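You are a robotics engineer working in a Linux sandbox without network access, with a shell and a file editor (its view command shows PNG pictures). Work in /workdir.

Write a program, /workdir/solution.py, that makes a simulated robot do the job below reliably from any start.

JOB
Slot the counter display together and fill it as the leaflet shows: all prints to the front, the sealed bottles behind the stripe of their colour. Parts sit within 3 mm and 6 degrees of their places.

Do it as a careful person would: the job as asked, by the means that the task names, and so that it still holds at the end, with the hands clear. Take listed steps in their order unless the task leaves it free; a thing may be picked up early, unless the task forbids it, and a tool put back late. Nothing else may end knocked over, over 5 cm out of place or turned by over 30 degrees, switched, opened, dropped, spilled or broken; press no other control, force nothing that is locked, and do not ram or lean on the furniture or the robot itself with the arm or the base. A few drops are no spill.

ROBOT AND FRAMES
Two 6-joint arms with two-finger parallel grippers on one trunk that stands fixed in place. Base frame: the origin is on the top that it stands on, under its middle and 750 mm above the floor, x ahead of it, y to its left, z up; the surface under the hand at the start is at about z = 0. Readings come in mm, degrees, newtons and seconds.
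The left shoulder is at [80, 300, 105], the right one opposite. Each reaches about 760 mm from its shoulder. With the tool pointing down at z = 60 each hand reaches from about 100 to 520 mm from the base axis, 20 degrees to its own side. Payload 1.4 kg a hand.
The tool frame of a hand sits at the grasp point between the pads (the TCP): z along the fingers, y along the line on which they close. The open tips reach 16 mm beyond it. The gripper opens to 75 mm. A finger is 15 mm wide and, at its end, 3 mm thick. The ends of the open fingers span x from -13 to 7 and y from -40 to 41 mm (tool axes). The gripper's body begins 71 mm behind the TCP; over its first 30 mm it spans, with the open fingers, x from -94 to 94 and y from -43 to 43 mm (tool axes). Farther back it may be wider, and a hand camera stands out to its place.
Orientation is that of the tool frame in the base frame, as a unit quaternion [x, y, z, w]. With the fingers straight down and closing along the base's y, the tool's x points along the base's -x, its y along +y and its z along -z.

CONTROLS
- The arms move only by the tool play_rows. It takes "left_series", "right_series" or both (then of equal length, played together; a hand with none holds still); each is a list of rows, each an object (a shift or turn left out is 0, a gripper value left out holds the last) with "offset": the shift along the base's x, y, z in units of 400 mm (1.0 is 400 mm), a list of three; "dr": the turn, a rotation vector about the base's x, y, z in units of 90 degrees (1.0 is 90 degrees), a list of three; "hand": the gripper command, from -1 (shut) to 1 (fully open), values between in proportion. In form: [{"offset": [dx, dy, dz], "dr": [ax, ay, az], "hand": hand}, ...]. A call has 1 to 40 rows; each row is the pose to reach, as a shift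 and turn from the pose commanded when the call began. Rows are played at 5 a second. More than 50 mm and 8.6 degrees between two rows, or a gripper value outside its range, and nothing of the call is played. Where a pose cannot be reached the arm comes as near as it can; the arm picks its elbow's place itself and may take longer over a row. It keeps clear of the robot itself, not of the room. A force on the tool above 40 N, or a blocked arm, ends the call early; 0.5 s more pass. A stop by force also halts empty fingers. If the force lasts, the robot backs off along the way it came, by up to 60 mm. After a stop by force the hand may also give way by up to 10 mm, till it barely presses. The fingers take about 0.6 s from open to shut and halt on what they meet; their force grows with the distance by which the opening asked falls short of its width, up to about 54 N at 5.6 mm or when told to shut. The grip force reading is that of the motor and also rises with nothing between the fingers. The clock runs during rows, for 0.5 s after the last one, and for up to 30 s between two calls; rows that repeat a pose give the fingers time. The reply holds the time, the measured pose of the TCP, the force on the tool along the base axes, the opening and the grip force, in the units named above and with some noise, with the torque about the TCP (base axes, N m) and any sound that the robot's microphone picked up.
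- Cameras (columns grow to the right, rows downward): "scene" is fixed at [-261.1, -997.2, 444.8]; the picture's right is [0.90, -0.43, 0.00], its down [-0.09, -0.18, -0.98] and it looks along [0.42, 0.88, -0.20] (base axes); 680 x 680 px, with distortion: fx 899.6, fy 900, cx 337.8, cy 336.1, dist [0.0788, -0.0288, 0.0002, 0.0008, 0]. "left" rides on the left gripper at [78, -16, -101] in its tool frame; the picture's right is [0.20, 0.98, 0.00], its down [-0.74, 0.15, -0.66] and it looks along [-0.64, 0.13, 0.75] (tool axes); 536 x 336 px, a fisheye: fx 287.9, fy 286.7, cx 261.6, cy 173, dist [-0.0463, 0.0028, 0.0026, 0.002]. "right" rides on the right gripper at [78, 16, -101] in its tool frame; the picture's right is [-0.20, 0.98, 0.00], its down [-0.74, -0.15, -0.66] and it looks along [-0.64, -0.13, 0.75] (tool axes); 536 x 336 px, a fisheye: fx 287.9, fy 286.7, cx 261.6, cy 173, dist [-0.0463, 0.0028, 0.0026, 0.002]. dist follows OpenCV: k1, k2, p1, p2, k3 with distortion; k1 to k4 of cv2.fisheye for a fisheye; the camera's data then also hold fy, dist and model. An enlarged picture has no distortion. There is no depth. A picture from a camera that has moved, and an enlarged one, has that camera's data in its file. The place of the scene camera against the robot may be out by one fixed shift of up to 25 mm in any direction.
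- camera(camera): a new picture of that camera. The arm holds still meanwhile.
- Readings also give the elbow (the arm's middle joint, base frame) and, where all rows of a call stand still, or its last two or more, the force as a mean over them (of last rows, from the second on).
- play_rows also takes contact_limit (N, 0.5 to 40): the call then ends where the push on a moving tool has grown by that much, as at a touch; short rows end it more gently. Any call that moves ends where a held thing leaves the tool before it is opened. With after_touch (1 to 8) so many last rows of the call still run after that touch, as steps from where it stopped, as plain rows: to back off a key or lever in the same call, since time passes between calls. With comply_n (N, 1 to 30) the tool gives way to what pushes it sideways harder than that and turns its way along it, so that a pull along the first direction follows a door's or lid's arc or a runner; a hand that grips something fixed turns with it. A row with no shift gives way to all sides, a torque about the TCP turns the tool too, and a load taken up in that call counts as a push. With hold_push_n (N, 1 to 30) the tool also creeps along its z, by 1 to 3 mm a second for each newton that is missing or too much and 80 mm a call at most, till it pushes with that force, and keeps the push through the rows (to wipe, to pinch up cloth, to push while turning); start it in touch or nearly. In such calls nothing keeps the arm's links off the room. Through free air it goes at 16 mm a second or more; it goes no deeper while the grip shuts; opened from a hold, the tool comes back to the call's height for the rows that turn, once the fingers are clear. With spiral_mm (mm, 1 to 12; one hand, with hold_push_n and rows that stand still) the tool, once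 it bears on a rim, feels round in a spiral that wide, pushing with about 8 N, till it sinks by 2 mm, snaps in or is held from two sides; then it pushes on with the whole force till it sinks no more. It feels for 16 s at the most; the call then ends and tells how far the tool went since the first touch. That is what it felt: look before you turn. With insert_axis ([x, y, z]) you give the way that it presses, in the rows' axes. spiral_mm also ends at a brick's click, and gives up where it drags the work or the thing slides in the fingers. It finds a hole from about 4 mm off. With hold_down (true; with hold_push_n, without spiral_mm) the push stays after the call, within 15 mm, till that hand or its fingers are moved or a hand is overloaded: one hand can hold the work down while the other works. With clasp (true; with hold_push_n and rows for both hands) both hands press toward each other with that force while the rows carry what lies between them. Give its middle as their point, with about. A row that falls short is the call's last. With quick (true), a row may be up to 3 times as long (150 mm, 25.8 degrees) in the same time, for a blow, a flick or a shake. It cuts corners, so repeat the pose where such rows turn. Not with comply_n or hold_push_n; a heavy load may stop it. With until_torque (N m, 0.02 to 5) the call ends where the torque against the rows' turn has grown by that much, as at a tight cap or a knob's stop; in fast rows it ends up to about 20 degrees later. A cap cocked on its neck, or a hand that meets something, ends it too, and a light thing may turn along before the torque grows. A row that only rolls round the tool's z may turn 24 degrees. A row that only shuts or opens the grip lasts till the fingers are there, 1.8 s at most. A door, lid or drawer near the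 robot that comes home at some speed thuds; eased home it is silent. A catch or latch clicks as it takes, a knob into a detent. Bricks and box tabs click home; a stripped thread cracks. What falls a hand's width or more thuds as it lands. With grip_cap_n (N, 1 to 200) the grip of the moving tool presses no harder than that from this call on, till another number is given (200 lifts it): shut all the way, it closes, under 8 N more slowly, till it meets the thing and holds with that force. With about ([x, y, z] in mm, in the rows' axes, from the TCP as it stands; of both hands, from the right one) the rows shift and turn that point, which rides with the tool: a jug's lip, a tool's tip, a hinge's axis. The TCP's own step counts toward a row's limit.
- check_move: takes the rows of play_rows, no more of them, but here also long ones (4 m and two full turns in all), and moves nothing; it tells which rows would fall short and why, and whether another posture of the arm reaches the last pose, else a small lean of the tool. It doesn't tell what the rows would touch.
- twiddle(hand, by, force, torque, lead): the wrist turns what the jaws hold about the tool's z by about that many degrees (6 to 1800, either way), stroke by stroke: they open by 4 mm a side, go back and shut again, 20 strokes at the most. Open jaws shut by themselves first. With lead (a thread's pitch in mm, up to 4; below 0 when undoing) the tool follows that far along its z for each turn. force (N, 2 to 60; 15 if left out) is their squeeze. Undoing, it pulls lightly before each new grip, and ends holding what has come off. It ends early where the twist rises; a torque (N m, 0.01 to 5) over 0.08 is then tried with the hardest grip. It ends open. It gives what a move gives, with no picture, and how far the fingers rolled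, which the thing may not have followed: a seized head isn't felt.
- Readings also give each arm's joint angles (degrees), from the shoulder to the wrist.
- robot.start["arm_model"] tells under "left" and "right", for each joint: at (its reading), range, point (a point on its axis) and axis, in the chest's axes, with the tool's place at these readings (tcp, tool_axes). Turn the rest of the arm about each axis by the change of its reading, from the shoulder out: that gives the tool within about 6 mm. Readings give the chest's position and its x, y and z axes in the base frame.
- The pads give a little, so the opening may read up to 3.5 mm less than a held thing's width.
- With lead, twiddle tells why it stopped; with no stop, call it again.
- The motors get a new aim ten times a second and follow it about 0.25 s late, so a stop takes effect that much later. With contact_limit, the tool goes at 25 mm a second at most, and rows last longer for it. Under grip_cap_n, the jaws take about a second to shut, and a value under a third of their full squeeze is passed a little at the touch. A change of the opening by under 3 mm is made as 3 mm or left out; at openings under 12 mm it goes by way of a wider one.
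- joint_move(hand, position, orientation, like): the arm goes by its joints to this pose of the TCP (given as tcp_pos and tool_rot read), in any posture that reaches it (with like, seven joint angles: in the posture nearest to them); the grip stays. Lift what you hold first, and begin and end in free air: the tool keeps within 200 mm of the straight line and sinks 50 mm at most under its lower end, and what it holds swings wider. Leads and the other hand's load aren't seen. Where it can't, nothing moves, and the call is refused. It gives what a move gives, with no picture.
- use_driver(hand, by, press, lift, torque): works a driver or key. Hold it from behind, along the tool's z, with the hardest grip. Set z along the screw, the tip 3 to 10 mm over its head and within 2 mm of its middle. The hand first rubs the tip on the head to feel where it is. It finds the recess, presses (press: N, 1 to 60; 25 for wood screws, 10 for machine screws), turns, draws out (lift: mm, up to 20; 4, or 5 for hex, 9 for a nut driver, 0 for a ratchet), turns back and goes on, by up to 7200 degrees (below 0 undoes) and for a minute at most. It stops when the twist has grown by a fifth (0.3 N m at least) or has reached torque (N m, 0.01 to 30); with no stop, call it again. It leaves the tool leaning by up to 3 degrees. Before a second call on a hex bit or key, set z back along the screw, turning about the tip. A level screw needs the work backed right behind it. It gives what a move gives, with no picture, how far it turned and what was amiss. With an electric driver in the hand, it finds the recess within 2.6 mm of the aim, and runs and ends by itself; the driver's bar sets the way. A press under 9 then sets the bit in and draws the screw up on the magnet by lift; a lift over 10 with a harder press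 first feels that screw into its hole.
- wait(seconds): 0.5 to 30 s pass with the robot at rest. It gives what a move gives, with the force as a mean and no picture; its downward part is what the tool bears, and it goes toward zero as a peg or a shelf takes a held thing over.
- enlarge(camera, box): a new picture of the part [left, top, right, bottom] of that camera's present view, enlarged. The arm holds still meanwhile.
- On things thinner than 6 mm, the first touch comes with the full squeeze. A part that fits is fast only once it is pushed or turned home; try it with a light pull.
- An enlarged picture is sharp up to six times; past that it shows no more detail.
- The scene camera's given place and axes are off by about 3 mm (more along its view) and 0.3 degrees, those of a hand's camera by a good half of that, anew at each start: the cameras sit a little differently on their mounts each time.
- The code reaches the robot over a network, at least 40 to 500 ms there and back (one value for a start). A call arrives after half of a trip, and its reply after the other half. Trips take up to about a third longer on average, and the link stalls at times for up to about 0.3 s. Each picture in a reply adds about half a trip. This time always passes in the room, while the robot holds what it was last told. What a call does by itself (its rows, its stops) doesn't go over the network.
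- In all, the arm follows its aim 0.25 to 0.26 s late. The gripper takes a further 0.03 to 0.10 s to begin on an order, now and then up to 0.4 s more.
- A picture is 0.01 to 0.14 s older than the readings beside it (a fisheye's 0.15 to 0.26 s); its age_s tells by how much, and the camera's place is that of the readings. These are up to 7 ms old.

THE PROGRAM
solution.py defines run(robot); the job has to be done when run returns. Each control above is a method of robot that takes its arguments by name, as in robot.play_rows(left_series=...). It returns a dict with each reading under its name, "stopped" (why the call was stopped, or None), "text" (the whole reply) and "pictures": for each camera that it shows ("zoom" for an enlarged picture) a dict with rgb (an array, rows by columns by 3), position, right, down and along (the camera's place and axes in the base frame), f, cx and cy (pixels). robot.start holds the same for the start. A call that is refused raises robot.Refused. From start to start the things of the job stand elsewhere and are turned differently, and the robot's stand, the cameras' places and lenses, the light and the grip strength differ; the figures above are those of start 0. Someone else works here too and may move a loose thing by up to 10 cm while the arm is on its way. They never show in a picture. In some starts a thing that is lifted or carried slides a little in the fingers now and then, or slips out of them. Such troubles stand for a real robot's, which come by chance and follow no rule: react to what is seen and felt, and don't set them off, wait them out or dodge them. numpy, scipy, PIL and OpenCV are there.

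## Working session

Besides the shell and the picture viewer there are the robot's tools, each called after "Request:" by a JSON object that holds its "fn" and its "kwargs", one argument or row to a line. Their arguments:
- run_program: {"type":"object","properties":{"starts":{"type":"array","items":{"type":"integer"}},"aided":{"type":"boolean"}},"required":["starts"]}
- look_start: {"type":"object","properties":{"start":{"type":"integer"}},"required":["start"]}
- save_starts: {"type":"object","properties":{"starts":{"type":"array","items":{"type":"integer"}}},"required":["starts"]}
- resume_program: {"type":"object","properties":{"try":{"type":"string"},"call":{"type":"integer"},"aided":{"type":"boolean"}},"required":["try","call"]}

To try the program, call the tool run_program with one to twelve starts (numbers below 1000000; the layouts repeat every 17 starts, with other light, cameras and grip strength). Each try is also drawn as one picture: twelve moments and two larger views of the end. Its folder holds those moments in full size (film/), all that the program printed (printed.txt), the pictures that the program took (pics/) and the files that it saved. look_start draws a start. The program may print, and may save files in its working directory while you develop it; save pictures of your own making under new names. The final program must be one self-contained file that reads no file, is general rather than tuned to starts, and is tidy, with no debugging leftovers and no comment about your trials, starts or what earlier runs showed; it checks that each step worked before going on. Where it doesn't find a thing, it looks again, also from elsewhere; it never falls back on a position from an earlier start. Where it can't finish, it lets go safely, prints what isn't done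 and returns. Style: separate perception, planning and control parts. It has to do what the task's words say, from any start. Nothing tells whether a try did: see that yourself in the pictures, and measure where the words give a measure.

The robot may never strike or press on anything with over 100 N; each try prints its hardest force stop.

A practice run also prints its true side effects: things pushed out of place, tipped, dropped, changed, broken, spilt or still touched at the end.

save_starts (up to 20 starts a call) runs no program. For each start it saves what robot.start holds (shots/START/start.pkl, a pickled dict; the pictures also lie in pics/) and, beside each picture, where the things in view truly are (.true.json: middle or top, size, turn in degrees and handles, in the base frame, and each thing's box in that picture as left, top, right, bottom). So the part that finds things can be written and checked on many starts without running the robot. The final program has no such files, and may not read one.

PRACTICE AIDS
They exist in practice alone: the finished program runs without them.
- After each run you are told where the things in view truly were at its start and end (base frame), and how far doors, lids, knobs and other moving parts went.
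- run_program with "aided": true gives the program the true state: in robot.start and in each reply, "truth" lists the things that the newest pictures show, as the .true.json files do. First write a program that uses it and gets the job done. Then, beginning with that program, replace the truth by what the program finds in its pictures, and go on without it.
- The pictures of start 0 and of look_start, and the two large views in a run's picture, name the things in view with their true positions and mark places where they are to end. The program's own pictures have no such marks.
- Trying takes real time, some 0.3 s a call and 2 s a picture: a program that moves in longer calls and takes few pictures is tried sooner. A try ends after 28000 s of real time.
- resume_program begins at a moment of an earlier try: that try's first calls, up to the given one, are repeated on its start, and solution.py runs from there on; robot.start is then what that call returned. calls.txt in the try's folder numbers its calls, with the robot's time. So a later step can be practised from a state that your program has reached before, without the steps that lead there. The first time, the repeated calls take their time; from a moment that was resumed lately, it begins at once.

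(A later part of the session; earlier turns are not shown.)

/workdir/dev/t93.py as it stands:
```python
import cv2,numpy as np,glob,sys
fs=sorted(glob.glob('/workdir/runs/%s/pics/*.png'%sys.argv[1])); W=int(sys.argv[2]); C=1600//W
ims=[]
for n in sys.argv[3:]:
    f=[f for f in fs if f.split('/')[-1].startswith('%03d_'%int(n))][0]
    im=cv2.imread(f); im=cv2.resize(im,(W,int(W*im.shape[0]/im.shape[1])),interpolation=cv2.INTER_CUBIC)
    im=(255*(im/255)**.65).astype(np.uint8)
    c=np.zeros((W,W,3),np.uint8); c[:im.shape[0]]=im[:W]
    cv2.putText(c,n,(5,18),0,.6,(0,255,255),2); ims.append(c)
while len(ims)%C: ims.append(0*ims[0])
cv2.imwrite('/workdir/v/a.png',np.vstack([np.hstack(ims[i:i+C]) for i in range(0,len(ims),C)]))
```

```bash
cd /workdir; python3 dev/t93.py 038_start133 400 590 594 596 600 603 605 611 614 618 620 625 627 635 646 652 669; cp v/a.png v/a1.png;  python3 dev/t93.py 038_start133 400 678 680 683 686 690 692 697 699 702 705 707 715 717 729 746 752; cp v/a.png v/a2.png; 
export OMP_NUM_THREADS=1
sed "s#/tmp/rp#/tmp/rp2#g" dev/replay.py > dev/replay2.py
(JUMP=505 timeout 500 python3 dev/replay.py 038_start122 122 400 > /tmp/rp122.log 2>&1 &
JUMP=590 timeout 500 python3 dev/replay2.py 038_start133 133 400 > /tmp/rp133.log 2>&1 ; wait); tail -5 /tmp/rp122.log /tmp/rp133.log
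```

```text
tail: option used in invalid context -- 5
```

View /workdir/v/a1.png

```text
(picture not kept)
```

View /workdir/v/a2.png

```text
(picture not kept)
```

```bash
cd /workdir; cat src/6b_plans.py | head -120; grep -n "def note_held" -A60 src/5_scene.py; grep -n "def find_sign" -A30 src/5_scene.py
```

```text
SAFE_HEIGHT = 170.0      # the open fingers pass over the bottles at this height

# Where the hands look from, given from the base (left hand) and from the rack (right hand).
LEFT_STATIONS = [tool_pose((35, -110, 150), -90, 15), tool_pose((5, -50, 150), -80),
                 tool_pose((35, -10, 170), 0, 25), tool_pose((5, 55, 145))]
RIGHT_STATIONS = [tool_pose((-40, -110, 175), 60, 10), tool_pose((-70, -50, 165), 20, 10),
                  tool_pose((-20, -60, 150), 90, 15), tool_pose((60, -120, 170), 90, 40)]

SEARCH_STATIONS = [tool_pose((290, 215, SAFE_HEIGHT)), tool_pose((290, 90, 215), -30, 15),
                   tool_pose((260, 320, SAFE_HEIGHT), 0, 10), tool_pose((380, 230, SAFE_HEIGHT), -50, 10)]
HIGH_SEARCH_STATIONS = [tool_pose((290, 420, 270), -60), tool_pose((290, 120, 270), 30), tool_pose((170, 120, 270))]


# The places, from a part's seat, over a slot's mouth and inside it; for each try, a shift along the part;
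# and whether the part, let go on the slot's rim, would stand there by itself.
Gate = namedtuple("Gate", "over inside sways stands", defaults=[(0, 0, 0, -2.5, 2.5, 0), False])


def gate(height, attitude=np.eye(4), depth=10):
    """The gate of a slot whose mouth is at that height."""
    return Gate(shift(z=height + 3.5) @ attitude, shift(z=height - depth) @ attitude)


def left_corner_first(inward):
    """The sign tilted in its own plane about its left corner, which is set a little toward the middle.

    It leans back a little, so that it clears the side boards.
    """
    return shift(inward - 64.5) @ pose(turn(-X) @ turn(-Y * 6)) @ shift(64.5)


# How a part goes in: the tool's pose on it, the places (from its seat) that it passes on its way down,
# the slots that it has to enter, its play once it is in, the tool's way off it, how closely it is aimed,
# its pose on the seat as it is let go, and how well it then has to agree with a picture.
Plan = namedtuple("Plan", "grasp way gates play away within home agreement", defaults=[shift(z=30), 0.8, np.eye(4), 0])
SIDE_PLAN = Plan(tool_pose((-4, 0, 58), 0, 20), [shift(z=52)], [gate(40)], (0.4, 0.4, 0.3, 0.8, 0.3, 0.4))
CROSSING = gate(25)._replace(sways=(0, -3, 1, -3, 4, -1))     # the long divider may lean either way
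SHORT_PLAN = Plan(tool_pose((-26, 0, 44), 0, 15), [shift(z=62)], [gate(50), CROSSING, gate(8)._replace(stands=True)],
                  (0.4, 0.4, 0.3, 1.5, 0.5, 0.4))
PLANS = {
    "left side board": SIDE_PLAN,
    "right side board": SIDE_PLAN,
    "long divider": Plan(tool_pose((-5, 0, 43), 0, 10), [flat_pose(0, 0, 20, 85), flat_pose(0, 0, 20, 16)], [gate(8)],
                         (0.4, 0.4, 0.3, 8, 0.3, 0.3)),
    "left short divider": SHORT_PLAN,
    "right short divider": SHORT_PLAN,
    "front board": Plan(tool_pose((-8, 0, 45), 0, 12), [shift(0, -4, 62), shift(0, -4, 46)], [gate(40)],
                        (0.4, 0.4, 0.3, 0.8, 0.3, 0.4)),
}
FRAME = list(PLANS)
PLANS["sign"] = Plan(tool_pose((40, 0, 160), 180, 70), [shift(0, 3, 48) @ left_corner_first(1)],
                     [gate(40, left_corner_first(2.5), 14.5),
                      Gate(shift(z=29) @ left_corner_first(0.6), shift(-0.5, 0, 24), (0, -1, 0))],
                     (0.4, 0.4, 0.3, 1, 0.3, 0.4), shift(0, -60, 20), agreement=0.35)
BEHIND_POSTS, ON_POST = shift(0, 14, 62), shift(0, 4.5, 39) @ left_corner_first(-4)      # places of the sign
LEANING = pose(turn(X * 4.5))        # holding the ticket so, the gripper clears the bottles
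PLANS["price ticket"] = Plan(tool_pose((0, 0, 37)), [shift(0, -4, 20) @ LEANING], [gate(8, LEANING)],
                             (1, 0.4, 0.3, 4, 0.3, 0.5), home=LEANING)
BOTTLE_PLAN = Plan(None, [], [gate(72), gate(42)], (1, 1, 0.3, 0.3, 0.3, 1), shift(z=42), 1.2, shift(-1))
SEATED = (4.5, 4, 5.5)               # a part that is seen so near its place lies within the walls of its seat
STRIPE_STATION = tool_pose((-75, 0, 130), 0, 5)
SIGN_STATIONS = [tool_pose((-40, 135, 200), -29, 45), tool_pose((40, 190, 185), -50, 25),
                 tool_pose((137, 170, 175), -84, 10), tool_pose((137, 72, 150), -84, 7)]
WAY_TO_FRONT = [tool_pose((x, y, 175), -90) for x, y in ((135, 130), (-100, 130), (-100, -60))]
BOTTLE_STATIONS = [tool_pose((40, 120, 175), 10, 10), tool_pose((80, 110, 170), 80, 10),
                   tool_pose((-63, 120, 185), 50, 5)]
MORE_BOTTLE_STATIONS = [tool_pose((120, 20, 175), 10, 15), tool_pose((130, 170, 175), 30, 20),
                        tool_pose((20, 220, 175), 70, 20), tool_pose((-90, 130, 175), 85, 10)]
BOTTLE_GRIP = BOTTLE_HEIGHT - 6      # the height on a bottle at which it is taken
HAND_POINTS = np.hstack([np.mgrid[-20:21:20, -35:36:70, -50:-29:20].reshape(3, -1),         # fingers, body, wrist
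                         np.mgrid[-94:95:23.5, -45:46:22.5, -101:-70:30].reshape(3, -1),
                         np.mgrid[-40:81:30, -40:41:40, -191:-130:30].reshape(3, -1)]).T
AXIS_POINTS = np.linspace(0 * Z, BOTTLE_HEIGHT * Z, 9)
BY_COVER = tool_pose((0, 0, 107), 180, 65)     # the ways to take a fallen bottle, the handiest first
BY_BODY = [(flat_pose(0, 0, roll), tool_pose((0, 0, along), 180, lean) @ flat_pose(0, 0, flip))
           for roll in (0, 14, -14) for lean in (90, 75, 105) for along in (40, 20, 54) for flip in (0, 180)]
CARRY_HEIGHT = 158.0                 # a bottle's foot passes over the others at this height


def on_table(thing, z=0.0):
    return flat_pose(*thing.pose[:2, 3], yaw_of(thing.pose), z)


def raised(tool, height=SAFE_HEIGHT):
    return shift(z=max(height - tool[2, 3], 0)) @ tool


def astride_ticket(back):
    """The tool's pose, from the ticket's seat, with the fingertips on both sides of its top and so far behind it."""
    return shift(0, back, 29) @ pose(turn(X * 9)) @ tool_pose((0, 0, 13))


def bottle_grasp(kinematics, bottle, base):
    """The tool's pose on a bottle with which the arm best reaches both it and, with its print in front, its seat."""
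    def cost(heading, lean, flip):
        grasp = tool_pose((0, 0, BOTTLE_GRIP), heading, lean)
        stands = flat_pose(*bottle.pose[:2, 3], yaw_of(bottle.pose) + flip, bottle.pose[2, 3])
        goals = (shift(z=12) @ stands @ grasp, shift(z=60) @ base @ bottle.seat @ grasp)
        return sum(hindrance(kinematics, goal, base) for goal in goals) + abs(heading) / 40 + lean / 30

    options = [(heading, lean, flip) for heading in (-40, -20, 0, 20, 40) for lean in (8, 18) for flip in (0, 180)
               if abs(wrap(yaw_of(bottle.pose) + flip + heading - bearing(kinematics, bottle.waist))) < 105]
    heading, lean, flip = min(options, key=lambda option: cost(*option))
    return tool_pose((0, 0, BOTTLE_GRIP), heading, lean), flip


def bearing(kinematics, point):
    """The heading from an arm's shoulder to a point."""
    x, y = point[:2] - kinematics.points[0, :2]
    return np.degrees(np.arctan2(y, x))


def overhead(kinematics, point, back=0.0, height=190.0):
    """The tool's pose over a point, or so far short of it, with the wrist unturned."""
    return flat_pose(*point[:2], bearing(kinematics, point)) @ tool_pose((-back, 0, height))


def clearance(points, bottles):
    """How far the points keep from the axes of the bottles."""
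    axes = [apply(bottle.pose, AXIS_POINTS) for bottle in bottles]
115:    def note_held(self, view, part, close):
116-        """Fits the display and a held part to a picture. Returns how well the display agrees."""
117-        hand, base_was, by_other = part.carrier, self.base.pose, part.carrier is not self.hands[0]
118-        reaches = FINE if close and not by_other else COARSE
119-        agreement = self.refit(view, self.frame(), reaches)
120-        if by_other:
121-            carry_along(part, base_was, self.base.pose)
122-            trials = (0.8, [part.offset], COARSE), (0.25, slid(part.offset, LONG_SLIDES), COARSE)
123-            self.follow(view, part, SIGN_HOLD, part.offset, trials, reaches)
124-        elif isinstance(part, Bottle):
125-            self.follow_bottle(view, part, reaches)
126-        else:
127-            if close and not hand.planes:
128-                self.find_pads(view, part)
129-            start, taken = hand.flatten(part.home), hand.flatten(part.taken)
130-            trials = (0.85, slid(taken, SHORT_SLIDES) + [start], FINE), (0.25, slid(start, LONG_SLIDES), COARSE)
131-            hold = FIRST_HOLD if len(hand.planes) < 3 else BOARD_HOLD
132-            if self.follow(view, part, hold, start, trials * close, reaches) > 0.6 and close:
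133-                hand.note_plane(part.offset)
134-        return agreement
135-
136-    def find_pads(self, view, board):
137-        """Finds the plane between the pads from a held board: how far the camera lies beside it is known roughly."""
138-        before, guesses = board.home, [shift(y=aside) @ board.taken for aside in np.arange(-4.5, 4.6, 0.75)]
139-        if self.best_of(view, [board], guesses, FIRST_HOLD.play) > 0.4:
140-            board.carrier.note_plane(board.offset)
141-        else:
142-            board.home = before
143-
144-    def find_sign(self, view):
145-        """Finds the sign in the other hand, which is known only roughly against the one that looks."""
146-        sign = self.boards["sign"]
147-        guesses = [guess @ shift(y=aside) for guess in slid(sign.offset, SIGN_SLIDES) for aside in (-6, 6)]
148-        self.best_of(view, [sign], guesses, (8, 8, 8, 2, 2, 2), COARSE)
149-
150-    def find(self, view, root, near=False):
151-        """Searches a picture for the base or the rack: all over, or near its place. Returns whether it was found."""
152-        before = root.offset
153-        area = (*(before[:2, 3:] + (-48, 48)), yaw_of(before) + np.array([-6, 6])) if near else WORK_AREA
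154-        guess, score = search(view, self.on(root), [view.hand], *area)
155-        guesses = [guess] * int(score > 0.3) + [before] * near
156-        found = bool(guesses) and self.best_of(view, self.on(root), guesses, ROUGHLY, COARSE) > 0.4
157-        root.put(None, root.offset if found else before, ON_TABLE)
158-        return found
159-
160-    def sight(self, view, root, roughly):
161-        """The pose of the base or the rack before the camera, if the picture shows it near its place."""
162-        before = root.offset
163-        found = not roughly and self.best_of(view, self.on(root), [before], ON_TABLE) > 0.5
164-        if not found:
165-            root.offset = before
166-            found = self.find(view, root, near=True)
167-        seen = inverse(view.pose) @ root.pose
168-        root.put(None, before, ON_TABLE)
169-        return seen if found else None
170-
171-    def note_stripes(self, view):
172-        """Reads which kind of bottle belongs behind each stripe of the front board. Returns whether that was plain."""
173-        placed = inverse(view.pose) @ self.boards["front board"].pose
174-        spots = np.mgrid[-39.4:40:39.4, -14:15:4, -2:-1, 12:46:4]
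175-        points = np.stack([spots[0] + spots[1], spots[2], spots[3]], -1).reshape(3, -1, 3)
144:    def find_sign(self, view):
145-        """Finds the sign in the other hand, which is known only roughly against the one that looks."""
146-        sign = self.boards["sign"]
147-        guesses = [guess @ shift(y=aside) for guess in slid(sign.offset, SIGN_SLIDES) for aside in (-6, 6)]
148-        self.best_of(view, [sign], guesses, (8, 8, 8, 2, 2, 2), COARSE)
149-
150-    def find(self, view, root, near=False):
151-        """Searches a picture for the base or the rack: all over, or near its place. Returns whether it was found."""
152-        before = root.offset
153-        area = (*(before[:2, 3:] + (-48, 48)), yaw_of(before) + np.array([-6, 6])) if near else WORK_AREA
154-        guess, score = search(view, self.on(root), [view.hand], *area)
155-        guesses = [guess] * int(score > 0.3) + [before] * near
156-        found = bool(guesses) and self.best_of(view, self.on(root), guesses, ROUGHLY, COARSE) > 0.4
157-        root.put(None, root.offset if found else before, ON_TABLE)
158-        return found
159-
160-    def sight(self, view, root, roughly):
161-        """The pose of the base or the rack before the camera, if the picture shows it near its place."""
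162-        before = root.offset
163-        found = not roughly and self.best_of(view, self.on(root), [before], ON_TABLE) > 0.5
164-        if not found:
165-            root.offset = before
166-            found = self.find(view, root, near=True)
167-        seen = inverse(view.pose) @ root.pose
168-        root.put(None, before, ON_TABLE)
169-        return seen if found else None
170-
171-    def note_stripes(self, view):
172-        """Reads which kind of bottle belongs behind each stripe of the front board. Returns whether that was plain."""
173-        placed = inverse(view.pose) @ self.boards["front board"].pose
174-        spots = np.mgrid[-39.4:40:39.4, -14:15:4, -2:-1, 12:46:4]
```

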